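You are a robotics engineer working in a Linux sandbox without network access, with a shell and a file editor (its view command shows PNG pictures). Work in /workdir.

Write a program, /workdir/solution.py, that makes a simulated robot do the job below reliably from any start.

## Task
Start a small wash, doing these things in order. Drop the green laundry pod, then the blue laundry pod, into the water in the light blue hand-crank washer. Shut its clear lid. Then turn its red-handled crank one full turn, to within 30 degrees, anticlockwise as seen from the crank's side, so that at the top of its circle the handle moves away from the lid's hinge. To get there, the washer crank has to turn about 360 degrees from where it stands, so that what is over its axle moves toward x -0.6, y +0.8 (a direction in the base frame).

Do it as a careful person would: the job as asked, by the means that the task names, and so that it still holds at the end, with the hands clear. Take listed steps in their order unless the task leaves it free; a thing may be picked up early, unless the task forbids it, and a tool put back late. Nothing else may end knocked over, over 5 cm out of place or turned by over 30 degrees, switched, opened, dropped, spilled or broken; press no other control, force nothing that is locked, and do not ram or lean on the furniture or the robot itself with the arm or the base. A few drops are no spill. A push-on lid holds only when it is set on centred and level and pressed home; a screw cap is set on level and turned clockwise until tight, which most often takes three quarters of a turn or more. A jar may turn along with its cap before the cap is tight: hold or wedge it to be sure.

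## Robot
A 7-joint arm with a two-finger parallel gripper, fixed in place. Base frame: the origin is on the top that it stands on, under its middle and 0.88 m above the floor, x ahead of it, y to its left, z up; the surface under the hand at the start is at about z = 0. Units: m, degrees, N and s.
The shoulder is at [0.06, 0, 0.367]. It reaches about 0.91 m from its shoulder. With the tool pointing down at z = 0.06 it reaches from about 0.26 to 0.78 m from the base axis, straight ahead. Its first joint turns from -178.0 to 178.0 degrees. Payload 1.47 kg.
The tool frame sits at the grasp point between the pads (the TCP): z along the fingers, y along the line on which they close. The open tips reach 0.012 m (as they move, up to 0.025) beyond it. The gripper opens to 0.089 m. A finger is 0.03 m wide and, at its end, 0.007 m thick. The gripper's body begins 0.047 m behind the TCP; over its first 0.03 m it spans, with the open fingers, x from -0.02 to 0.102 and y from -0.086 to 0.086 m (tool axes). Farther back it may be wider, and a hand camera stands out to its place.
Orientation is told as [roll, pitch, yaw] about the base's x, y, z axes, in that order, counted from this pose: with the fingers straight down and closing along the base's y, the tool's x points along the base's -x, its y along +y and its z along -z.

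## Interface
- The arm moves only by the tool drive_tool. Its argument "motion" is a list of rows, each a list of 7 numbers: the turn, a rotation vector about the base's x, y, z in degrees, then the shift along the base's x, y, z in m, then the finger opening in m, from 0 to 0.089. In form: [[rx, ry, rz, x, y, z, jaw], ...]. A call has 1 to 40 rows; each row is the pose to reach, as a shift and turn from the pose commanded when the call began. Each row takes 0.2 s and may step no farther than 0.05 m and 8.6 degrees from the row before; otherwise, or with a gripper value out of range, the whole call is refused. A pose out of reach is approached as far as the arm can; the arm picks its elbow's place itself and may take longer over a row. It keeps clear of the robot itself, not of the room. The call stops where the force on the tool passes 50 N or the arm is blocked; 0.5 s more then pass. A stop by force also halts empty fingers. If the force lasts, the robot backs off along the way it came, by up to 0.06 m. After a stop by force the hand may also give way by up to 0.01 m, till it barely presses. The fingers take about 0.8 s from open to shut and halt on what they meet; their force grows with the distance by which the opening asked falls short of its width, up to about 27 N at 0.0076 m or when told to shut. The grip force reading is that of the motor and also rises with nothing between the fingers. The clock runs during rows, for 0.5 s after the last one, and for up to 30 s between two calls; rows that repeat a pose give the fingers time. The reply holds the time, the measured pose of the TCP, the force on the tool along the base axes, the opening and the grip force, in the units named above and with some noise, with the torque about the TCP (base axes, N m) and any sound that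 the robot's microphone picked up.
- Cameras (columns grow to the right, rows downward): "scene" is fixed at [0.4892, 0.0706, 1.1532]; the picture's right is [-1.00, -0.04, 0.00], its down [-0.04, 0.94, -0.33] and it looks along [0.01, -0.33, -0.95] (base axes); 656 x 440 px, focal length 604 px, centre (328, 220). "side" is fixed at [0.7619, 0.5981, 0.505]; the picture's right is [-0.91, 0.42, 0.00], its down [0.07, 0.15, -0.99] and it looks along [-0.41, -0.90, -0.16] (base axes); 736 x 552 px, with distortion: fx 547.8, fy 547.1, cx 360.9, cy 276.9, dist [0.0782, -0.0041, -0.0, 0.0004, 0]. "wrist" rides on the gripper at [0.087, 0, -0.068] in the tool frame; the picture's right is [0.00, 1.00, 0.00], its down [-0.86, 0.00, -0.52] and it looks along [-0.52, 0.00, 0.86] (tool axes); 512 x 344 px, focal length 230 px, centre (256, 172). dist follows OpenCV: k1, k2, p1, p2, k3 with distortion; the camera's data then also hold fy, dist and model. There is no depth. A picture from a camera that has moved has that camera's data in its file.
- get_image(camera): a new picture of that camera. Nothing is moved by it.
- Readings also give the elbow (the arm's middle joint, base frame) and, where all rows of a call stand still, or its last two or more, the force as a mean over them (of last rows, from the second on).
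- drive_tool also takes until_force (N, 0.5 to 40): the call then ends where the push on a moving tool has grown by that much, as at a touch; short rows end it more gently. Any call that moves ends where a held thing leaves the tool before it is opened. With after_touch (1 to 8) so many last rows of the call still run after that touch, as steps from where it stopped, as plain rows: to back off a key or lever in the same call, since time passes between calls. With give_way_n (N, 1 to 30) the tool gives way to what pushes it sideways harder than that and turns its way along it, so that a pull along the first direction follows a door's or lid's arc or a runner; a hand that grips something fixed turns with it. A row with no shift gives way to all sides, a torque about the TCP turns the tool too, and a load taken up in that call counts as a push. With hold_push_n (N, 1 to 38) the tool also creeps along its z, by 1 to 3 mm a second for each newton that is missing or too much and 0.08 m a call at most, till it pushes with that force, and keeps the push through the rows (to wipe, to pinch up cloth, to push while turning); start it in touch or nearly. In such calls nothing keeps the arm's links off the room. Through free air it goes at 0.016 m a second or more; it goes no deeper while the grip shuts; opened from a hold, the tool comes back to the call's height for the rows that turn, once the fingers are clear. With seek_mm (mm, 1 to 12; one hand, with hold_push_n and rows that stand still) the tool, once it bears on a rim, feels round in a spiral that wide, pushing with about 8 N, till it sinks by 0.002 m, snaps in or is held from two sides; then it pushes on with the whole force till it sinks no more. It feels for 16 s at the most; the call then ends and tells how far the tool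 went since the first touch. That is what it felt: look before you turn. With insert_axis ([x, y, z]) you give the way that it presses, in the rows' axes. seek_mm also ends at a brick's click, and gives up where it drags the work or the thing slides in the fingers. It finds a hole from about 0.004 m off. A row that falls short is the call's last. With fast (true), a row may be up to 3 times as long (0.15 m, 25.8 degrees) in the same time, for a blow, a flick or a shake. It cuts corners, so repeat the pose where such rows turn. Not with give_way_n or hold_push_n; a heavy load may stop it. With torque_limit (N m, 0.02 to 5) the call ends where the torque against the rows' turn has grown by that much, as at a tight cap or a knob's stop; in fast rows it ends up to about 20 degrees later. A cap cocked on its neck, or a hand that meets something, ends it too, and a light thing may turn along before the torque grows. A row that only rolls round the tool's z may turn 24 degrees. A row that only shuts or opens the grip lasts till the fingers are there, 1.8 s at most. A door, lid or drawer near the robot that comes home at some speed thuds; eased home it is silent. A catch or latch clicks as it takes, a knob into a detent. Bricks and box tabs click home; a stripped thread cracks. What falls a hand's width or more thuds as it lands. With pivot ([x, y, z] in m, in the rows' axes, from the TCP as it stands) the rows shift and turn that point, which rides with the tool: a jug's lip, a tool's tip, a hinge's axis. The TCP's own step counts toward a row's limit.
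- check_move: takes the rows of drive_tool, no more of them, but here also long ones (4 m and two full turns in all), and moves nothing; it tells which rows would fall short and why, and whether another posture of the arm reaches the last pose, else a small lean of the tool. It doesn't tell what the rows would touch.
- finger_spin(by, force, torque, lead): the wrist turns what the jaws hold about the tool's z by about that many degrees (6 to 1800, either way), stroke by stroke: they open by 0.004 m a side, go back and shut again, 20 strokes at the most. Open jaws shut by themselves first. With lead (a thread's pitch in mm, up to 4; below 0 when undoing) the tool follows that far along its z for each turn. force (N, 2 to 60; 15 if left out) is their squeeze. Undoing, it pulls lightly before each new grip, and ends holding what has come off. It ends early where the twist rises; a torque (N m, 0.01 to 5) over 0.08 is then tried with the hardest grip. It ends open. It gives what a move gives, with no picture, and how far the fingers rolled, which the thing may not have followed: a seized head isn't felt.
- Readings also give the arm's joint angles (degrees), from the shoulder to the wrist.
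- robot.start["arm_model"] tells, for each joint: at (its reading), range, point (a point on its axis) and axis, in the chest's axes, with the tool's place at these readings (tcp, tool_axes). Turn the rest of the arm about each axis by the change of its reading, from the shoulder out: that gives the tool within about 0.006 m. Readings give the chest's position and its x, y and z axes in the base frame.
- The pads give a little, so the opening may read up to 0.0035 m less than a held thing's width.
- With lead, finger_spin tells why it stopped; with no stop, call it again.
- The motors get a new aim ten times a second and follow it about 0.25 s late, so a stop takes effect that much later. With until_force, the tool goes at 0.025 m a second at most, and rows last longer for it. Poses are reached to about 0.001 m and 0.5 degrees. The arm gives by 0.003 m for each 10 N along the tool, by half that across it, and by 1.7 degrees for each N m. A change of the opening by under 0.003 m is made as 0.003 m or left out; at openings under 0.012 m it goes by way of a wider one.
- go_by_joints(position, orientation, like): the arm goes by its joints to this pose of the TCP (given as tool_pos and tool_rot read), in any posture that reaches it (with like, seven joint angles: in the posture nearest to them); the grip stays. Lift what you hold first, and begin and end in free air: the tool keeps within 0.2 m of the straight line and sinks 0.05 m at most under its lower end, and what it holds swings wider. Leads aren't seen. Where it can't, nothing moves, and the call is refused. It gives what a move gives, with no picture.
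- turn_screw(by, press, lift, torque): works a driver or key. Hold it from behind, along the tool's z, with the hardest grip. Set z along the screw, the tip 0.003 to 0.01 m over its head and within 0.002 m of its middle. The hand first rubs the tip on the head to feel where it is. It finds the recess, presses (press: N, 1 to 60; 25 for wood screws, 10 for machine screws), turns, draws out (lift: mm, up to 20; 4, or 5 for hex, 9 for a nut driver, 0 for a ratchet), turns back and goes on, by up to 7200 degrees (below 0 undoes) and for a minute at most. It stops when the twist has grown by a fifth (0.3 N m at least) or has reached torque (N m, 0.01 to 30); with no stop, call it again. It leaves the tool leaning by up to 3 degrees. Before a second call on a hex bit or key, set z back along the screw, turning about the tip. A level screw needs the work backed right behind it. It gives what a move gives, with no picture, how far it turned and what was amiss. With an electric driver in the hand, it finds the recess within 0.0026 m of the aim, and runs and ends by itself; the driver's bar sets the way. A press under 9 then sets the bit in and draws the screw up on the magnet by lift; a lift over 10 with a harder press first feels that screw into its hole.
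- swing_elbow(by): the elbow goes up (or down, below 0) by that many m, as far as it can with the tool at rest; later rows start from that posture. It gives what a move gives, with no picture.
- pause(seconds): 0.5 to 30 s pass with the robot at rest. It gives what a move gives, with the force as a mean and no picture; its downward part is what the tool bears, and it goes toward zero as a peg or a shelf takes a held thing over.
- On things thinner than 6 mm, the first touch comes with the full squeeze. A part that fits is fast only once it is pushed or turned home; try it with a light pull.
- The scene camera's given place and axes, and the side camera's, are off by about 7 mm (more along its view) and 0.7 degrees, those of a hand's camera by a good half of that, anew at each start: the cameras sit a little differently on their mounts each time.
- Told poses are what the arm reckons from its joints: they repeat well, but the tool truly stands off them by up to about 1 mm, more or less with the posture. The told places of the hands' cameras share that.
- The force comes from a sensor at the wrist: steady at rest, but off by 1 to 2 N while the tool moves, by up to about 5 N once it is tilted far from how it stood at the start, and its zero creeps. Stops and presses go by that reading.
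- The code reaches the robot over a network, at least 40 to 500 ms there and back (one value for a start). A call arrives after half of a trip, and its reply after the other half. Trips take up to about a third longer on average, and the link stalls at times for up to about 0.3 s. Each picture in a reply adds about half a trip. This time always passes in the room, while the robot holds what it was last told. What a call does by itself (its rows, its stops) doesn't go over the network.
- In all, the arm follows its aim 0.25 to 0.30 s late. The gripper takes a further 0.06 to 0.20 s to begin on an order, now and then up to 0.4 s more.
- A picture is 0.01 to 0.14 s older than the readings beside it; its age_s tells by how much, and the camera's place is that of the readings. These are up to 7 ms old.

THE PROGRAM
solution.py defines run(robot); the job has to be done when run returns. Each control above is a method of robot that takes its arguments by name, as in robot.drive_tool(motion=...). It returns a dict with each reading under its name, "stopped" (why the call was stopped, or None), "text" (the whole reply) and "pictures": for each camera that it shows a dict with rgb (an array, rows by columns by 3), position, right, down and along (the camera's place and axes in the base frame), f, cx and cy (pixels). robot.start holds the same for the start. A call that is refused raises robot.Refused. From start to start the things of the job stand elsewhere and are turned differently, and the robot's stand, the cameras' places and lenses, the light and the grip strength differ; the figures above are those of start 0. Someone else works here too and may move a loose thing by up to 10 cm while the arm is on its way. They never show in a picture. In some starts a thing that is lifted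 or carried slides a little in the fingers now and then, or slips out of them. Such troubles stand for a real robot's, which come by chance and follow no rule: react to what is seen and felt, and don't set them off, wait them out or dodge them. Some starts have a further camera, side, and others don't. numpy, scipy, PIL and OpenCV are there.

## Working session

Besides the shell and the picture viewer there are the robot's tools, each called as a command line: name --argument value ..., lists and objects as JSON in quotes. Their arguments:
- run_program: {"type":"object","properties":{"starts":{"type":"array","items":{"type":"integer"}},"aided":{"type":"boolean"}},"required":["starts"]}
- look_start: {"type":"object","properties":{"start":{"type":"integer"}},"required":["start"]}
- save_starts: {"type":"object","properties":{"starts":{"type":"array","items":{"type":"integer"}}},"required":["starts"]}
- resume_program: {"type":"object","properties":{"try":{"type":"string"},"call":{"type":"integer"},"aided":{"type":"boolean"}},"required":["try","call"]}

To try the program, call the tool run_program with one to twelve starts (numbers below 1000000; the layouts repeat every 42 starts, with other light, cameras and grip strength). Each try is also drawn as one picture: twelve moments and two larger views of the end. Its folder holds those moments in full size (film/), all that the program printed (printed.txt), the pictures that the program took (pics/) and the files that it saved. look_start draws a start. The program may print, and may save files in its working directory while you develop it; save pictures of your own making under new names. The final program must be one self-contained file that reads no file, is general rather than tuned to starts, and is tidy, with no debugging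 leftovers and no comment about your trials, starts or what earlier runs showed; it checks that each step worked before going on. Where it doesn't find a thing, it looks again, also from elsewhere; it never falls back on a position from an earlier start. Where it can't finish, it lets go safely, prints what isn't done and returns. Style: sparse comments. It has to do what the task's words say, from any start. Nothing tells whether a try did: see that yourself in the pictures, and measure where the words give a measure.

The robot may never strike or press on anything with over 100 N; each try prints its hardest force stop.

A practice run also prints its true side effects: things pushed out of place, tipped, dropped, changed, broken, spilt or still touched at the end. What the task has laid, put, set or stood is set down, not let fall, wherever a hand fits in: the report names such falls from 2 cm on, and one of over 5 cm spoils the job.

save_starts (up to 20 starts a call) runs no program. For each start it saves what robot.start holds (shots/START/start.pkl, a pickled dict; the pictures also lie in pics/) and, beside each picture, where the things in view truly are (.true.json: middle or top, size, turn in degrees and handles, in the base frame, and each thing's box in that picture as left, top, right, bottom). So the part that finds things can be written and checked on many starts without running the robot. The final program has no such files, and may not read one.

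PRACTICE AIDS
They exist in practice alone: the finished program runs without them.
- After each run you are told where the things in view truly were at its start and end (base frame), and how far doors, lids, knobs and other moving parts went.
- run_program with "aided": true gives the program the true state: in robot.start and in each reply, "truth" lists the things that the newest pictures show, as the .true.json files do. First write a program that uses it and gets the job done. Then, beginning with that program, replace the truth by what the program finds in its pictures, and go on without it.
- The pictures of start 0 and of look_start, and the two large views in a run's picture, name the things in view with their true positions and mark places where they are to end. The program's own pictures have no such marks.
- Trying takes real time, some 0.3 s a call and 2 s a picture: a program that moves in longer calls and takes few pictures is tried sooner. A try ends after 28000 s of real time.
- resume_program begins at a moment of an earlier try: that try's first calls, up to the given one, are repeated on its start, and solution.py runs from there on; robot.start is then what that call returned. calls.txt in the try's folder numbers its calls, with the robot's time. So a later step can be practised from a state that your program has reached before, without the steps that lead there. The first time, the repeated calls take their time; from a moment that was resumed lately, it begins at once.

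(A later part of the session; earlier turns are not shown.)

```bash
cd /workdir/dev; wc -l parts/*; cat parts/1_arm.py parts/2_world.py
```

```text
  130 parts/1_arm.py
  215 parts/2_world.py
  342 parts/3_plan.py
  185 parts/4_see.py
  168 parts/5_things.py
   86 parts/6_move.py
 1126 total
"""Start a small wash: green pod, blue pod, shut the lid, one turn of the crank."""
import cv2
import numpy as np
from scipy.optimize import least_squares
from scipy.spatial.transform import Rotation

DEG = np.pi / 180
EX, EY, EZ = np.eye(3)
TOOL_DOWN = np.diag([-1.0, 1.0, -1.0])


class Trouble(Exception):
    """A step could not be done."""


def turn(axis, angle):
    angle = np.asarray(angle, float)
    flat = Rotation.from_rotvec(angle.reshape(-1, 1) * axis).as_matrix()
    return flat.reshape(angle.shape + (3, 3))


def lean(x, y):
    return Rotation.from_rotvec(np.stack([x, y, 0 * x], -1)).as_matrix()


def apply(rot, vec):
    return (rot @ np.asarray(vec)[..., None])[..., 0]


def unit(vec):
    return vec / np.linalg.norm(vec, axis=-1, keepdims=True)


def wrap(angle, period=2 * np.pi):
    return (angle + period / 2) % period - period / 2


def stack(*columns):
    return np.stack(np.broadcast_arrays(*columns), -1)


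class Placement:
    """A frame that stands on the counter, given in the base frame."""

    def __init__(self, x, y, yaw):
        self.origin = np.array([x, y, 0.0])
        self.yaw = yaw
        self.rot = turn(EZ, yaw)

    def to_base(self, points):
        return np.asarray(points) @ self.rot.T + self.origin

    def to_local(self, points):
        return (np.asarray(points) - self.origin) @ self.rot


# ---------------------------------------------------------------- kinematics

SHOULDER = np.array([0.06, 0.0, 0.367])
LINKS = [(SHOULDER, 0), ((0, 0, 0), -1), ((0, -0.293, 0), 1), ((0.0525, 0, 0), 1),
         ((0.0775, -0.3425, 0), 1), ((0, 0, 0), 1), ((0.076, 0.097, 0), -1)]
FLANGE_TO_TCP = 0.15
Q_LOW = np.array([-170, -75, -88, 5, -170, -88, -168]) * DEG
Q_HIGH = np.array([170, 95, 88, 150, 170, 170, 168]) * DEG
EASY_LOW = np.array([-150, -60, -45, 17, -100, -60, -156]) * DEG
EASY_HIGH = np.array([150, 65, 45, 135, 100, 150, 156]) * DEG


def from_reading(angles):
    q = np.array(angles, float)
    q[3] = 180 - q[3]
    return q * DEG


def to_reading(q):
    angles = q / DEG
    angles[3] = 180 - angles[3]
    return angles.tolist()


def chain(q):
    """Axes and origins of the seven links and the tool, for rows of joint angles."""
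    n = len(q)
    rots, origins = np.empty((n, 8, 3, 3)), np.empty((n, 8, 3))
    x, y, z = (np.tile(axis, (n, 1)) for axis in (EX, EY, EZ))
    at = np.zeros((n, 3))
    cos, sin = np.cos(q)[..., None], np.sin(q)[..., None]
    for i, (offset, twist) in enumerate(LINKS):
        at = at + offset[0] * x + offset[1] * y + offset[2] * z
        if twist:
            y, z = twist * z, -twist * y
        x, y = cos[:, i] * x + sin[:, i] * y, cos[:, i] * y - sin[:, i] * x
        rots[:, i, :, 0], rots[:, i, :, 1], rots[:, i, :, 2], origins[:, i] = x, y, z, at
    rots[:, 7], origins[:, 7] = rots[:, 6], at + FLANGE_TO_TCP * z
    return rots, origins


def tool_pose(q):
    rots, origins = chain(np.atleast_2d(q))
    return (origins[:, 7], rots[:, 7]) if np.ndim(q) == 2 else (origins[0, 7], rots[0, 7])


def solve(q, pos, rot, steps):
    """Least-motion inverse kinematics, as the robot does it; gives the angles and the miss."""
    for step in range(steps + 1):
        rots, origins = chain(q)
        spin = 0.5 * np.cross(rots[:, 7], rot, axis=1).sum(2)
        shift = pos - origins[:, 7]
        if step == steps:
            break
        axes = rots[:, :7, :, 2]
        jac = np.concatenate([np.cross(axes, origins[:, 7:] - origins[:, :7]), axes], 2)
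        gram = jac.transpose(0, 2, 1) @ jac + 2e-4 * np.eye(6)
        move = (jac @ np.linalg.solve(gram, np.concatenate([shift, spin], 1)[..., None]))[..., 0]
        move *= 0.4 / np.maximum(0.4, np.abs(move).max(1, keepdims=True))
        q = np.clip(q + move, Q_LOW, Q_HIGH)
    askew = np.linalg.norm(rot - rots[:, 7], axis=(1, 2))
    return q, np.linalg.norm(shift, axis=1) + 0.1 * askew


def track(q, pos, rot, key=0):
    """Postures along tool paths (N, K, ...), followed both ways from the pose `key`."""
    path, miss = np.empty(pos.shape[:2] + (7,)), np.empty(pos.shape[:2])
    path[:, key], miss[:, key] = solve(q, pos[:, key], rot[:, key], 14)
    for k in [*range(key + 1, pos.shape[1]), *range(key - 1, -1, -1)]:
        before = path[:, k - 1 if k > key else k + 1]
        path[:, k], miss[:, k] = solve(before, pos[:, k], rot[:, k], 3)
    return path, miss.max(1)


# ---------------------------------------------------------------- shapes and clearance

ARM, HAND, PAD = range(3)
WANTED_GAP = np.array([0.022, 0.012, 0.007])

# Link (-1 is the base, 7 the tool), two ends, radius, number of spheres.
CAPSULES = [
    (-1, (0.06, 0, 0.12), (0.06, 0, 0.24), 0.052, 3),
    (0, (0, 0, -0.07), (0, 0, 0), 0.051, 2),
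    (0, (0, -0.02, 0), (0, 0.03, 0), 0.053, 2),
    (1, (0, 0, 0.08), (0, -0.11, 0.075), 0.054, 3),
    (1, (0, -0.12, 0.03), (0, -0.19, 0), 0.051, 2),
    (2, (0, 0, -0.08), (0.035, 0, -0.03), 0.049, 2),
    (2, (0.0525, 0.025, 0), (0.0525, -0.025, 0), 0.052, 2),
    (3, (0, 0, 0.078), (0.0775, -0.085, 0.072), 0.053, 4),
    (3, (0.0775, -0.09, 0.03), (0.0775, -0.1, 0), 0.047, 2),
    (3, (0.0775, -0.135, 0), (0.0775, -0.17, 0), 0.044, 2),
    (4, (0, 0.01, -0.14), (0, 0.035, -0.1), 0.044, 2),
    (4, (0, 0.055, -0.065), (0, 0.06, 0), 0.043, 3),
    (5, (0, 0, -0.025), (0, 0, 0.03), 0.045, 2),
    (5, (0.038, 0, 0.012), (0.076, 0, 0), 0.049, 2),
    (5, (0.076, 0.03, 0), (0.076, 0.06, 0), 0.046, 2),
    (7, (0, 0, -0.16), (0, 0, -0.16), 0.047, 1),
    (7, (0.005, -0.048, -0.16), (0.005, -0.048, -0.16), 0.014, 1),
    (7, (0, -0.015, -0.125), (0, 0.015, -0.125), 0.04, 2),
    (7, (0, -0.026, -0.092), (0, 0.026, -0.092), 0.032, 3),
    (7, (0, -0.036, -0.066), (0, 0.036, -0.066), 0.023, 4),
    (7, (-0.044, -0.009, -0.089), (-0.044, 0.009, -0.089), 0.016, 2),
    (7, (-0.044, -0.009, -0.111), (-0.044, 0.009, -0.111), 0.016, 2),
    (7, (0.048, 0, -0.114), (0.068, 0, -0.099), 0.011, 2),
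    (7, (0.093, 0, -0.078), (0.093, 0, -0.078), 0.022, 1)]
BALLS = [(link, centre, radius) for link, a, b, radius, count in CAPSULES
         for centre in np.linspace(a, b, count)]
BALL_LINK = np.array([ball[0] for ball in BALLS])
BALL_CENTRE = np.array([ball[1] for ball in BALLS])
FINGER_RADII = [0.012, 0.014, 0.015, 0.011, 0.011, 0.01, 0.01, 0.006, 0.006, 0.006]
FINGER_KINDS = [HAND] * 3 + [PAD] * 7
RADIUS = np.array([ball[2] for ball in BALLS] + FINGER_RADII * 2)
LINK = np.r_[BALL_LINK, [7] * 2 * len(FINGER_RADII)]
KIND = np.r_[np.where(BALL_LINK == 7, HAND, ARM), FINGER_KINDS * 2]
SELF_PAIRS = np.nonzero(((LINK[:, None] >= 5) & (LINK <= 2) & (RADIUS[:, None] > 0.0105))
                        | ((LINK[:, None] == 4) & (LINK <= 1))
                        | ((LINK[:, None] == 7) & (LINK >= 3) & (LINK <= 4) & (RADIUS[:, None] > 0.0105)))

# The robot's own stand, in the base frame. Boxes are two corners, posts are x, y, radius, top.
STAND_BOXES = [((-0.17, -0.131, 0.066), (0.146, 0.212, 0.101)),
               ((-0.15, 0.07, 0.79), (-0.015, 0.23, 0.88)),
               ((-0.03, -0.03, 0.1), (0.02, 0.03, 0.15))]
STAND_POSTS = [(-0.115, 0.17, 0.031, 0.86), (0.0, 0.0, 0.105, 0.07), (0.06, 0.0, 0.064, 0.11)]

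# The workplace in its own frame: x along the wall from the sink, y out from the wall.
COUNTER_LENGTH, COUNTER_DEPTH = 1.75, 0.62
SHELF_DEPTH, SHELF_TOP = 0.245, 0.59
ROOM_BOXES = [((-2, -1, -1), (3, 0, 3)),
              ((COUNTER_LENGTH, -1, -1), (3, 3, 3)),
              ((-2, -1, 0.567), (3, SHELF_DEPTH, SHELF_TOP)),
              ((-2, -1, 0.915), (3, SHELF_DEPTH, 1.3)),
              ((-2, -1, SHELF_TOP), (0.505, 0.225, 0.92)),
              ((1.025, -1, SHELF_TOP), (3, 0.225, 0.69)),
              ((1.28, -1, SHELF_TOP), (3, 0.225, 0.92)),
              ((0.75, -1, 0.535), (0.77, 0.22, 0.57)),
              ((0.75, -1, 0.41), (0.77, 0.03, 0.92)),
              ((0.75, -1, 0.885), (0.77, 0.22, 0.92)),
              ((-0.5, -1, -1), (0.0, 0.3, 0.57)),
              ((1.235, 0.11, -1), (1.345, 0.29, 0.04)),
              ((1.28, 0.19, -1), (1.4, 0.27, 0.1)),
              ((1.39, 0.35, -1), (1.56, 0.46, 0.07)),
              ((0.57, 0.13, 0.2), (0.59, 0.2, 0.238)),
              ((0.11, 0.44, -1), (0.21, 0.54, 0.035))]
ROOM_POSTS = [(0.58, 0.141, 0.047, 0.17), (0.58, 0.141, 0.02, 0.238), (0.32, 0.15, 0.062, 0.16),
              (0.385, 0.19, 0.025, 0.15), (0.17, 0.1, 0.04, 0.24), (1.5, 0.25, 0.152, 0.33)]

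# The washer in its own frame: x along the crank's axle, y toward the lid's hinge.
RIM_INSIDE, RIM_RADIUS, RIM_TOP, WATER_LEVEL = 0.1083, 0.115, 0.21, 0.105
HINGE = np.array([0.0, 0.12, 0.216])
LID_RADIUS, LID_FACE, LID_OPEN, KNOB_OUT = 0.116, 0.005, 75 * DEG, 0.171
AXLE_HEIGHT, CRANK_THROW = 0.15, 0.075
HANDLE_FROM, HANDLE_TO, HANDLE_RADIUS = 0.148, 0.215, 0.011
WASHER_BOXES = [((-0.125, -0.101, -1), (0.125, 0.101, 0.013)),
                ((0.095, -0.029, -1), (0.126, 0.029, 0.192)),
                ((0.12, -0.015, 0.135), (0.138, 0.015, 0.165)),
                ((-0.026, 0.108, 0.195), (0.026, 0.13, 0.224))]

POD_WIDTH, POD_HEIGHT = 0.033, 0.017


def finger_reach(jaw):
    """How far the finger tips reach past the TCP."""
    return np.sqrt(0.055 ** 2 - (jaw / 2 - 0.0085) ** 2) - 0.03


def finger_balls(jaw):
    half, tip = jaw / 2, finger_reach(jaw)
    swing = np.arcsin((half - 0.0085) / 0.055) + 26 * DEG
    one = np.stack([stack(0, 0.035 + 0.046 * np.sin(swing), 0.046 * np.cos(swing) - 0.091),
                    stack(0, half + 0.025, tip - 0.061), stack(0, half + 0.012, tip - 0.046),
                    stack(-0.006, half + 0.008, tip - 0.031), stack(0.006, half + 0.008, tip - 0.031),
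                    stack(-0.007, half + 0.005, tip - 0.017), stack(0.007, half + 0.005, tip - 0.017),
                    *(stack(x, half + 0.0035, tip - 0.0055) for x in (-0.01, 0, 0.01))], 1)
    return np.concatenate([one, one * [1, -1, 1]], 1)


def robot_balls(q, jaw):
    rots, origins = chain(q)
    parts = [np.broadcast_to(BALL_CENTRE[BALL_LINK < 0], (len(q), (BALL_LINK < 0).sum(), 3))]
    for link in np.unique(BALL_LINK[BALL_LINK >= 0]):
        parts.append(BALL_CENTRE[BALL_LINK == link] @ rots[:, link].transpose(0, 2, 1) + origins[:, link, None])
    fingers = finger_balls(np.broadcast_to(jaw, len(q)))
    parts.append(fingers @ rots[:, 7].transpose(0, 2, 1) + origins[:, 7, None])
    return np.concatenate(parts, 1)


def outside(*overs):
    """Signed distance from how far a point lies beyond each pair of a solid's faces."""
    deepest, square = overs[0], np.maximum(overs[0], 0) ** 2
    for over in overs[1:]:
        deepest, square = np.maximum(deepest, over), square + np.maximum(over, 0) ** 2
    return np.sqrt(square) + np.minimum(deepest, 0)


def split(points):
    return np.ascontiguousarray(np.moveaxis(points, -1, 0), np.float32)


def distance_to_solids(points, boxes=(), posts=()):
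    x, y, z = xyz = split(points)
    nearest = np.full(x.shape, 9, np.float32)
    for low, high in boxes:
        np.minimum(nearest, outside(*(np.maximum(a - v, v - b) for v, a, b in zip(xyz, low, high))), nearest)
    for px, py, radius, top in posts:
        np.minimum(nearest, outside(np.sqrt((x - px) ** 2 + (y - py) ** 2) - radius, z - top), nearest)
    return nearest


def distance_to_lid(points, lowest, highest):
    """Distance to all that the lid and its knob sweep between two angles."""
    x, y, z = split(points - HINGE)
    angle = np.clip(np.arctan2(z, -y), lowest, highest).astype(np.float32)
    cos, sin = np.cos(angle), np.sin(angle)
    out, up = z * sin - y * cos, y * sin + z * cos
    disc = outside(np.sqrt(x * x + (out - 0.12) ** 2) - LID_RADIUS, np.abs(up - 0.002) - 0.003)
    knob = outside(np.sqrt(x * x + (out - KNOB_OUT) ** 2) - 0.016, np.abs(up - 0.016) - 0.015)
    return disc, knob


def distance_to_crank(points, angle):
    x, y, z = split(points - AXLE_HEIGHT * EZ)
    cos, sin = np.float32(np.cos(angle)), np.float32(np.sin(angle))
    out, across = z * cos - y * sin, y * cos + z * sin
    arm = outside(np.abs(x - 0.14) - 0.007, np.abs(across) - 0.01, np.abs(out - CRANK_THROW / 2) - 0.047)
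    handle = outside(np.sqrt(across ** 2 + (out - CRANK_THROW) ** 2) - HANDLE_RADIUS,
                     np.maximum(HANDLE_FROM - x, x - HANDLE_TO))
    return arm, handle


def handle_point(x, angle):
    return stack(x, -CRANK_THROW * np.sin(angle), AXLE_HEIGHT + CRANK_THROW * np.cos(angle))


class World:
    """What is known of the surroundings."""

    def __init__(self):
        self.room = None
        self.washer = None
        self.washer_doubt = 0.025
        self.lid = (LID_OPEN - 3 * DEG, LID_OPEN + 3 * DEG)
        self.crank = 0.0
        self.pods = {}

    def clearances(self, q, jaw, lid=None, crank=None, touching=()):
        """Each posture's gap to each kind of thing, as a share of the gap wanted."""
        balls = robot_balls(q, jaw)
        pads, shares = KIND == PAD, {}

        def note(name, distance, doubt, among):
            if name in touching:
                among = among & ~pads
            shares[name] = ((distance - RADIUS) / (WANTED_GAP[KIND] + doubt))[:, among].min(1)

        moving = LINK >= 1
        note('counter', balls[..., 2], 0.0, moving)
        note('stand', distance_to_solids(balls, STAND_BOXES, STAND_POSTS), 0.0, moving)
        a, b = SELF_PAIRS
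        apart = np.sqrt(sum((v[:, a] - v[:, b]) ** 2 for v in split(balls)))
        shares['self'] = (apart - RADIUS[a] - RADIUS[b]).min(1) / 0.018
        if self.room is not None:
            note('room', distance_to_solids(self.room.to_local(balls), ROOM_BOXES, ROOM_POSTS), 0.014, moving)
        for colour, pod in self.pods.items():
            post = (float(pod.origin[0]), float(pod.origin[1]), 0.023, POD_HEIGHT)
            note(colour, distance_to_solids(balls, posts=[post]), 0.0, moving)
        if self.washer is None:
            beyond = np.linalg.norm(balls[..., :2] - SHOULDER[:2], axis=-1)
            note('washer', outside(0.17 - beyond, balls[..., 2] - 0.44), 0.0, moving)
            return shares
        local, doubt = self.washer.to_local(balls), self.washer_doubt
        x, y, z = split(local)
        wall = outside(np.abs(np.hypot(x, y) - (RIM_RADIUS - 0.006) + 0.09 * np.maximum(RIM_TOP - z, 0)) - 0.006,
                       z - RIM_TOP - 0.002)
        body = distance_to_solids(local, WASHER_BOXES, [(0.0, 0.0, 0.09, WATER_LEVEL + 0.02)])
        disc, knob = distance_to_lid(local, *(self.lid if lid is None else lid))
        arm, handle = distance_to_crank(local, self.crank if crank is None else crank)
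        note('washer', np.minimum(np.minimum(wall, body), arm), doubt, moving)
        note('lid', disc, doubt, moving)
        note('knob', knob, doubt, moving)
        note('handle', handle, doubt, moving)
        return shares

    def gaps(self, q, jaw, **state):
        return np.stack(list(self.clearances(q, jaw, **state).values()), 1)

    def clearance(self, q, jaw, **state):
        return self.gaps(q, jaw, **state).min(1)
```

```bash
cd /workdir/dev; cat parts/3_plan.py parts/6_move.py
```

```text
# ---------------------------------------------------------------- planning

CAMERA_AT = np.array([0.087, 0.0, -0.068])
CAMERA_AXES = np.array([[0, 1, 0], [-0.856, 0, -0.517], [-0.517, 0, 0.856]]).T
WIDE, POD_GAP, POD_RELEASE, HANDLE_GAP, HANDLE_LOOSE = 0.089, 0.062, 0.055, 0.05, 0.036
LEAST_CLEARANCE = 0.3


class Manoeuvre:
    """A family of tool paths. `paths(x)` gives positions, axes and a cost for rows of free choices."""
    key = 0
    whole = ()
    touching = ()
    jaw = WIDE
    stride = 18 * DEG

    def state(self):
        return {}

    def judge(self, world, postures):
        """Clearance of posture paths (N, K, 7)."""
        n, k = postures.shape[:2]

        def spread(values):
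            return np.tile(np.broadcast_to(values, k), n)

        state = self.state()
        if 'lid' in state:
            state['lid'] = [spread(angle)[:, None] for angle in state['lid']]
        if 'crank' in state:
            state['crank'] = spread(state['crank'])[:, None]
        shares = world.clearance(postures.reshape(-1, 7), spread(self.jaw), touching=self.touching, **state)
        return shares.reshape(n, k).min(1)


class Look(Manoeuvre):
    """Points the wrist camera at a place from about a given side."""

    def __init__(self, target, distance, jaw, unlike=None):
        self.target, self.distance, self.jaw, self.unlike = target, distance, jaw, unlike
        self.low = np.array([-np.pi, -45 * DEG, -45 * DEG, 0.8 * distance, 0.0])
        self.high = np.array([np.pi, 45 * DEG, 45 * DEG, 1.4 * distance, 18 * DEG])

    def paths(self, x):
        yaw, lean_x, lean_y, distance, raised = x.T
        sight = lean(lean_x, lean_y) @ turn(EZ, yaw) @ np.diag([1.0, -1.0, -1.0])
        rot = sight @ turn(EX, -raised) @ CAMERA_AXES.T
        pos = self.target - sight[:, :, 2] * distance[:, None] - rot @ CAMERA_AT
        cost = 0.6 * (lean_x ** 2 + lean_y ** 2) + 0.6 * np.abs(distance / self.distance - 1)
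        cost += 0.5 * np.abs(raised - 12 * DEG)
        if self.unlike is not None:
            cost += 0.6 * np.maximum(rot[:, :, 1] @ self.unlike[:, 1] + 0.3, 0)
        return pos[:, None], rot[:, None], cost

    def judge(self, world, postures):
        return super().judge(world, postures) / 1.3


class Pick(Manoeuvre):
    """Comes in along the fingers and ends round a pod, pads at two of its sides."""
    back = np.array([0.085, 0.055, 0.025, 0.0, 0.0])
    key = 3
    whole = (0,)
    jaw = np.array([POD_GAP] * 4 + [POD_WIDTH])
    low = np.array([0, -20, -22, -65, -0.4 / DEG]) * DEG
    high = np.array([4 / DEG, 20, 22, 65, 0.6 / DEG]) * DEG

    def __init__(self, colour, pod):
        self.pod, self.touching = pod, (colour, 'counter')

    def paths(self, x):
        side, skew, roll, pitch, rise = x.T
        rot = turn(EZ, self.pod.yaw + np.floor(side) * 90 * DEG + skew) @ turn(EX, roll) @ turn(EY, pitch) @ TOOL_DOWN
        dip = -rot[:, 2]
        lowest = [finger_reach(jaw) * dip[:, 2] + 0.015 * np.abs(dip[:, 0]) + (jaw / 2 + 0.007) * np.abs(dip[:, 1])
                  for jaw in (POD_GAP, POD_WIDTH)]
        bite = stack(0.011 * np.clip(dip[:, 0] / 0.6, -1, 1), 0, finger_reach(POD_WIDTH) - 0.006)
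        pos = self.pod.origin - apply(rot, bite)
        pos[:, 2] = np.maximum(*lowest) + 0.003
        away = unit(np.maximum(rise, 0)[:, None] * EZ - rot[:, :, 2])
        cost = 0.45 * pitch ** 2 + 3 * roll ** 2 + 2.5 * skew ** 2 + 0.2 * np.maximum(rise, 0)
        return pos[:, None] + away[:, None] * self.back[:, None], np.repeat(rot[:, None], len(self.back), 1), cost


class Drop(Manoeuvre):
    """Lowers a held pod into the tub's mouth."""
    back = np.array([0.1, 0.065, 0.03, 0.0])
    key = 3
    jaw = POD_RELEASE + 0.005
    low = np.array([-np.pi, -50 * DEG, -50 * DEG, -0.035, -0.045, 0.165])
    high = np.array([np.pi, 50 * DEG, 50 * DEG, 0.035, 0.02, 0.23])

    def __init__(self, washer):
        self.washer = washer

    def paths(self, x):
        yaw, lean_x, lean_y = x.T[:3]
        rot = lean(lean_x, lean_y) @ turn(EZ, yaw) @ TOOL_DOWN
        pos = self.washer.to_base(x[:, 3:]) - 0.017 * rot[:, :, 2]
        away = unit(EZ - rot[:, :, 2])
        cost = 0.3 * (lean_x ** 2 + lean_y ** 2) + 4 * (x[:, 5] - self.low[5]) + 50 * (x[:, 3] ** 2 + x[:, 4] ** 2)
        return pos[:, None] + away[:, None] * self.back[:, None], np.repeat(rot[:, None], len(self.back), 1), cost

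    def judge(self, world, postures):
        return super().judge(world, postures) / 1.4


class PushLid(Manoeuvre):
    """Follows the lid's outer face with the shut finger tips from one angle down to another."""
    jaw = 0.0
    touching = ('lid',)
    low = np.array([-np.pi, -100 * DEG, -100 * DEG, -np.pi, 0.03, 0.0])
    high = np.array([np.pi, 100 * DEG, 100 * DEG, np.pi, 0.09, 1.0])

    def __init__(self, washer, start, end):
        self.washer = washer
        arc = np.linspace(start, end, 2 + int((start - end) / (9 * DEG)))
        self.angles = np.r_[start, start, arc]
        self.above = np.r_[0.05, 0.025, 0 * arc]
        self.key = 2
        self.pressing = end == 0
        if self.pressing:
            self.touching = ('lid', 'washer')

    def state(self):
        return {'lid': (0.0, self.angles)}

    def paths(self, x):
        yaw, lean_x, lean_y, bearing, off_centre, follow = x.T
        side, out = off_centre * np.sin(bearing), 0.12 + off_centre * np.cos(bearing)
        face = turn(EX, -self.angles)
        along = turn(EX, follow[:, None] * (self.angles[-1] - self.angles))
        rot = along @ (lean(lean_x, lean_y) @ turn(EZ, yaw) @ TOOL_DOWN)[:, None]
        facing = np.einsum('ki,nkij->nkj', face[:, :, 2], rot)
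        proud = LID_FACE + self.above + 0.015 * np.abs(facing[..., 0]) + 0.007 * np.abs(facing[..., 1])
        tip = HINGE + apply(face, stack(side[:, None], -out[:, None], proud))
        pos = tip - finger_reach(0.0) * rot[..., 2]
        cost = (4 if self.pressing else 1.5) * np.maximum(0.19 - out, 0) + 20 * np.maximum(0.1 - out, 0) + 0.05 * follow
        cost += 3 * np.maximum(facing[..., 2].max(1), 0) + (0.5 if self.pressing else 0.15) * (1 + facing[:, -1, 2])
        return self.washer.to_base(pos), self.washer.rot @ rot, cost


class TurnCrank(Manoeuvre):
    """Turns the crank in strokes. The handle does not spin, so the hand rolls with it and rolls back between grips."""
    back = np.array([0.075, 0.045, 0.02])
    key = 3
    whole = (0,)
    touching = ('handle',)
    low = np.array([0, -110 * DEG, -50 * DEG, 0.172, -0.002] + [-40 * DEG] * 4)
    high = np.array([2, 110 * DEG, 90 * DEG, 0.21, 0.016] + [40 * DEG] * 4)
    plain = (5, 6, 7, 8)
    stride = 45 * DEG

    def __init__(self, washer, start, end, stroke):
        self.washer, self.start, self.end = washer, start, end
        self.strokes = int(np.ceil((end - start) / stroke - 0.01))
        marks = np.linspace(start, end, self.strokes + 1)
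        angles = np.linspace(marks[:-1], marks[1:], 3).T
        self.angles = np.pad(angles.ravel(), 3, 'edge')
        self.middles = np.pad(np.repeat(angles[:, 1], 3), 3, 'edge')
        self.backs = np.r_[self.back, np.zeros(angles.size), self.back[::-1]]
        self.jaw = np.where(self.backs > 0, HANDLE_GAP, HANDLE_LOOSE)

    def state(self):
        return {'crank': self.angles}

    def paths(self, x):
        flip, roll, tilt, grip_x, depth, roll_a, roll_b, tilt_a, tilt_b = x.T[..., None]
        from_middle = self.middles - (self.start + self.end) / 2
        odd, even = np.sin(from_middle), 1 - np.cos(from_middle)
        rot = (turn(EX, roll + roll_a * odd + roll_b * even + self.angles - self.middles)
               @ turn(EY, tilt + tilt_a * odd + tilt_b * even) @ turn(EZ, np.pi * np.floor(flip)) @ TOOL_DOWN)
        pos = handle_point(grip_x, self.angles) - rot[..., 2] * (depth + self.backs)[..., None]
        cost = 0.08 * roll ** 2 + 0.05 * tilt ** 2 + 6 * np.abs(grip_x - 0.19) + 12 * np.abs(depth - 0.007)
        cost += 0.15 * np.hypot(roll_a, roll_b) + 0.3 * np.hypot(tilt_a, tilt_b)
        return self.washer.to_base(pos), self.washer.rot @ rot, cost[:, 0]


class Plan:
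    """One path of a manoeuvre, with the postures that the arm will take."""

    def __init__(self, choice, pos, rot, postures, clearance):
        self.choice, self.pos, self.rot, self.postures, self.clearance = choice, pos, rot, postures, clearance


class Planner:
    def __init__(self, world):
        self.world = world
        self.rng = np.random.default_rng(0)
        samples = self.rng.uniform(Q_LOW, Q_HIGH, (60000, 7))
        samples[:, 2] *= self.rng.uniform(0.2, 1, len(samples))
        pos, rot = tool_pose(samples)
        useful = (pos[:, 2] > -0.05) & (pos[:, 2] < 0.7) & (rot[:, 2, 2] < 0.4)
        self.seeds = samples[useful]
        self.seed_marks = self.marks(pos[useful], rot[useful])

    @staticmethod
    def marks(pos, rot):
        return np.c_[pos * 4, rot[:, :, 2], 0.6 * rot[:, :, 0]].astype(np.float32)

    def seeds_for(self, pos, rot):
        apart = (self.seed_marks ** 2).sum(1) - 2 * self.marks(pos, rot) @ self.seed_marks.T
        nearest = np.argpartition(apart, 4, axis=1)[:, :4]
        return self.seeds[nearest[np.arange(len(pos)), self.rng.integers(0, 4, len(pos))]]

    def rate(self, move, choices, q, now):
        """Follows each choice from its seed posture; gives postures, clearances and scores."""
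        pos, rot, cost = move.paths(choices)
        if q is None:
            q = self.seeds_for(pos[:, move.key], rot[:, move.key])
        postures, miss = track(q, pos, rot, move.key)
        clearance = -10 - 100 * miss
        near = miss < 0.03
        if near.any():
            clearance[near] = move.judge(self.world, postures[near])
        clearance = np.where(miss > 0.0008, np.minimum(clearance, 0) - 100 * miss, clearance)
        strain = np.maximum(np.maximum(EASY_LOW - postures, postures - EASY_HIGH), 0).max(1).sum(1)
        stride = np.abs(np.diff(postures, axis=1)).max((1, 2), initial=0)
        cost = cost + 0.9 * strain + 1.0 * np.maximum(stride - move.stride, 0)
        cost += 0.03 * np.abs(postures[:, 0] - now) @ [1, 1, 1, 1, 0.7, 0.7, 0.4]
        score = np.minimum(clearance, 1.3) + 1.5 * np.minimum(clearance - 0.8, 0) - cost
        return postures, clearance, score

    def search(self, move, now, effort=1):
        """Evolves choices and postures; gives the best few plans that differ in posture."""
        span, count, kept = move.high - move.low, 500 * effort, 40
        choices = self.rng.uniform(move.low, move.high, (count, len(span)))
        choices[:count * 2 // 3, list(getattr(move, 'plain', ()))] = 0
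        postures, clearance, score = self.rate(move, choices, None, now)
        for generation in range(8 + 6 * effort):
            best = self.varied(postures[:, move.key], score, kept)
            choices, postures, clearance, score = choices[best], postures[best], clearance[best], score[best]
            if generation >= 5 and clearance[0] > 1.2:
                break
            parents = (self.rng.uniform(0, 1, 160 * effort) ** 2 * len(best)).astype(int)
            size = 10 ** self.rng.uniform(-1.9, -0.7, (len(parents), 1))
            change = self.rng.normal(size=(len(parents), len(span))) * span * size
            change *= self.rng.uniform(size=change.shape) < 0.6
            change[:, list(move.whole)] = 0
            young = np.clip(choices[parents] + change, move.low, move.high)
            q = postures[parents, move.key] + self.rng.normal(size=(len(parents), 7)) * 2.5 * size
            rated = self.rate(move, young, np.clip(q, Q_LOW, Q_HIGH), now)
            choices, postures, clearance, score = (
                np.concatenate(pair) for pair in zip((choices, postures, clearance, score), (young, *rated)))
        best = self.varied(postures[:, move.key], score, 5, per_group=1)
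        pos, rot, _ = move.paths(choices[best])
        plans = [Plan(choices[i], pos[k], rot[k], postures[i], clearance[i]) for k, i in enumerate(best)]
        if plans[0].clearance < 0.6 and effort < 3:
            return max(plans, self.search(move, now, 3), key=lambda found: found[0].clearance)
        return plans

    @staticmethod
    def varied(q, score, count, per_group=5):
        chosen = []
        for i in np.argsort(-score):
            if (np.abs(q[chosen] - q[i]).max(1, initial=0) < 35 * DEG).sum() < per_group:
                chosen.append(i)
                if len(chosen) == count:
                    break
        return chosen

    def way_out(self, q, jaw):
        """A short straight move of the tool that gains room from everything near."""
        pos, rot = tool_pose(q)
        shift = self.rng.normal(size=(400, 1, 3)) * self.rng.uniform(0.01, 0.05, (400, 1, 1))
        spin = self.rng.normal(size=(400, 1, 3)) * self.rng.uniform(0, 8 * DEG, (400, 1, 1))
        share = np.linspace(0, 1, 7)[:, None]
        pos, rot = pos + shift * share, Rotation.from_rotvec((spin * share).reshape(-1, 3)).as_matrix() @ rot
        rot = rot.reshape(400, 7, 3, 3)
        postures, miss = track(np.tile(q, (400, 1)), pos, rot)
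        gaps = np.minimum(self.world.gaps(postures.reshape(-1, 7), jaw), 1.4).reshape(400, 7, -1)
        loss = np.maximum(gaps[:, :1] - gaps, 0).max(1).sum(1)
        score = gaps[:, 1:].mean(1).sum(1) - 3 * loss - 300 * miss - np.abs(postures[:, -1] - q).max(1)
        best = np.argmax(score)
        return pos[best], rot[best]

    def transit(self, start, goal, jaw):
        """Waypoints in joint space from one posture to another, or None."""
        ends = self.world.gaps(np.array([start, goal]), jaw)
        for wanted, tries in ((1.6, 120), (1.1, 300), (0.7, 900)):
            def free(q):
                from_ends = np.linalg.norm(q[:, None] - [start, goal], axis=2)[..., None]
                needed = np.minimum(wanted, (ends - 0.08 + 2.5 * np.maximum(from_ends - 0.08, 0)).min(1))
                return (self.world.gaps(q, jaw) >= needed).all(1)

            way = self.connect(start, goal, free, tries)
            if way is not None:
                return self.shorten(way, free)
        return None

    @staticmethod
    def line(a, b):
        return np.linspace(a, b, 2 + int(np.linalg.norm((b - a) * [1, 1, 0.8, 0.8, 0.4, 0.4, 0.2]) / (2 * DEG)))

    def connect(self, start, goal, free, tries):
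        if free(self.line(start, goal)).all():
            return [start, goal]
        trees = [([start], [None]), ([goal], [None])]

        def grow(tree, target):
            nodes, parents = tree
            parent = int(np.argmin(np.linalg.norm(np.array(nodes) - target, axis=1)))
            line = self.line(nodes[parent], target)
            good = free(line)
            reached = len(line) - 1 if good.all() else int(np.argmin(good)) - 2
            if reached < 1:
                return False, False
            for k in [*range(12, reached, 12), reached]:
                nodes.append(line[k])
                parents.append(parent)
                parent = len(nodes) - 1
            return True, good.all()

        def branch(tree):
            nodes, parents = tree
            at, way = len(nodes) - 1, []
            while at is not None:
                way.append(nodes[at])
                at = parents[at]
            return way

        for attempt in range(tries):
            one, other = trees[attempt % 2], trees[1 - attempt % 2]
            share = self.rng.uniform()
            target = share * start + (1 - share) * goal + self.rng.normal(size=7) * self.rng.uniform(0.2, 1.1)
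            if grow(one, np.clip(target, Q_LOW, Q_HIGH))[0] and grow(other, one[0][-1])[1]:
                return branch(trees[0])[::-1] + branch(trees[1])[1:]
        return None

    def shorten(self, way, free):
        for _ in range(3):
            if len(way) == 2:
                break
            dense = np.concatenate([np.linspace(a, b, 5)[:-1] for a, b in zip(way, way[1:])] + [way[-1:]])
            way, at = [dense[0]], 0
            while at < len(dense) - 1:
                reach = range(len(dense) - 1, at + 1, -max(1, (len(dense) - at) // 14))
                at = next((k for k in reach if free(self.line(dense[at], dense[k])).all()), at + 1)
                way.append(dense[at])
        return way


# ---------------------------------------------------------------- moving

class Arm:
    """The robot, with the pose that it was last told to hold."""

    def __init__(self, robot, world):
        self.robot, self.world, self.planner = robot, world, Planner(world)
        self.jaw = min(WIDE, robot.start['opening'])
        self.clicks = 0
        self.note(robot.start)

    def note(self, reply, aim=None):
        self.reply = reply
        self.q = from_reading(reply['joint angles'])
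        self.opening, self.force = reply['opening'], np.array(reply['wrist_force'])
        self.clicks += 'click' in reply['text']
        self.pos = np.array(reply['tool_pos'])
        self.rot = Rotation.from_euler('xyz', reply['tool_rot'], degrees=True).as_matrix() @ TOOL_DOWN
        if aim is not None and not reply['stopped']:
            self.pos, self.rot = aim
        return reply['stopped']

    def view(self, camera):
        picture = self.robot.get_image(camera=camera)['pictures'][camera]
        return View(picture, camera == 'wrist', self.q, self.opening)

    def wait(self, seconds):
        self.note(self.robot.pause(seconds=seconds), (self.pos, self.rot))

    def drive(self, poses, **guards):
        """One row for each pose. Gives the reason if the arm stopped short."""
        for first in range(0, len(poses), 40):
            part = poses[first:first + 40]
            rows = [[*Rotation.from_matrix(rot @ self.rot.T).as_rotvec(degrees=True), *(pos - self.pos), self.jaw]
                    for pos, rot in part]
            if self.note(self.robot.drive_tool(motion=np.array(rows).tolist(), **guards), part[-1]):
                return self.reply['stopped']
        return None

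    def follow(self, places, rots, speed=0.1, **guards):
        """Goes straight from pose to pose."""
        poses, (pos, rot) = [], (self.pos, self.rot)
        for next_pos, next_rot in zip(places, rots):
            spin = Rotation.from_matrix(next_rot @ rot.T).as_rotvec()
            count = int(np.ceil(max(np.linalg.norm(next_pos - pos) / (0.2 * speed), np.linalg.norm(spin) / (5 * DEG), 1)))
            poses += [(pos + (next_pos - pos) * share, Rotation.from_rotvec(spin * share).as_matrix() @ rot)
                      for share in np.arange(1, count + 1) / count]
            pos, rot = next_pos, next_rot
        return self.drive(poses, **guards)

    def grip(self, jaw):
        self.jaw = jaw
        return self.drive([(self.pos, self.rot)] * 2)

    def gain_room(self):
        for _ in range(4):
            before = self.world.clearance(self.q[None], self.jaw)[0]
            if before > 0.9:
                return
            self.follow(*self.planner.way_out(self.q, self.jaw), until_force=8)
            if self.world.clearance(self.q[None], self.jaw)[0] < before + 0.05:
                return

    def by_joints(self, goal, like):
        pos, rot = tool_pose(goal)
        angles = Rotation.from_matrix(rot @ TOOL_DOWN).as_euler('xyz', degrees=True)
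        try:
            reply = self.robot.go_by_joints(position=pos.tolist(), orientation=angles.tolist(), like=to_reading(like))
        except self.robot.Refused:
            return 'refused'
        return self.note(reply, (pos, rot))

    def travel(self, goal):
        """Goes to a posture round all that is known. Gives the reason if it did not get there."""
        way = self.planner.transit(self.q, goal, self.jaw)
        if way is None:
            return 'no way'
        drift = np.zeros(7)
        for a, b in zip(way, way[1:]):
            count = int(np.ceil((np.abs(b - a) / DEG / [30, 25, 30, 25, 50, 40, 90]).max() + 1e-6))
            for stage in np.linspace(a, b, count + 1)[1:]:
                stopped = self.by_joints(stage, stage - drift)
                if stopped:
                    return stopped
                drift = drift + self.q - stage
        return None
```

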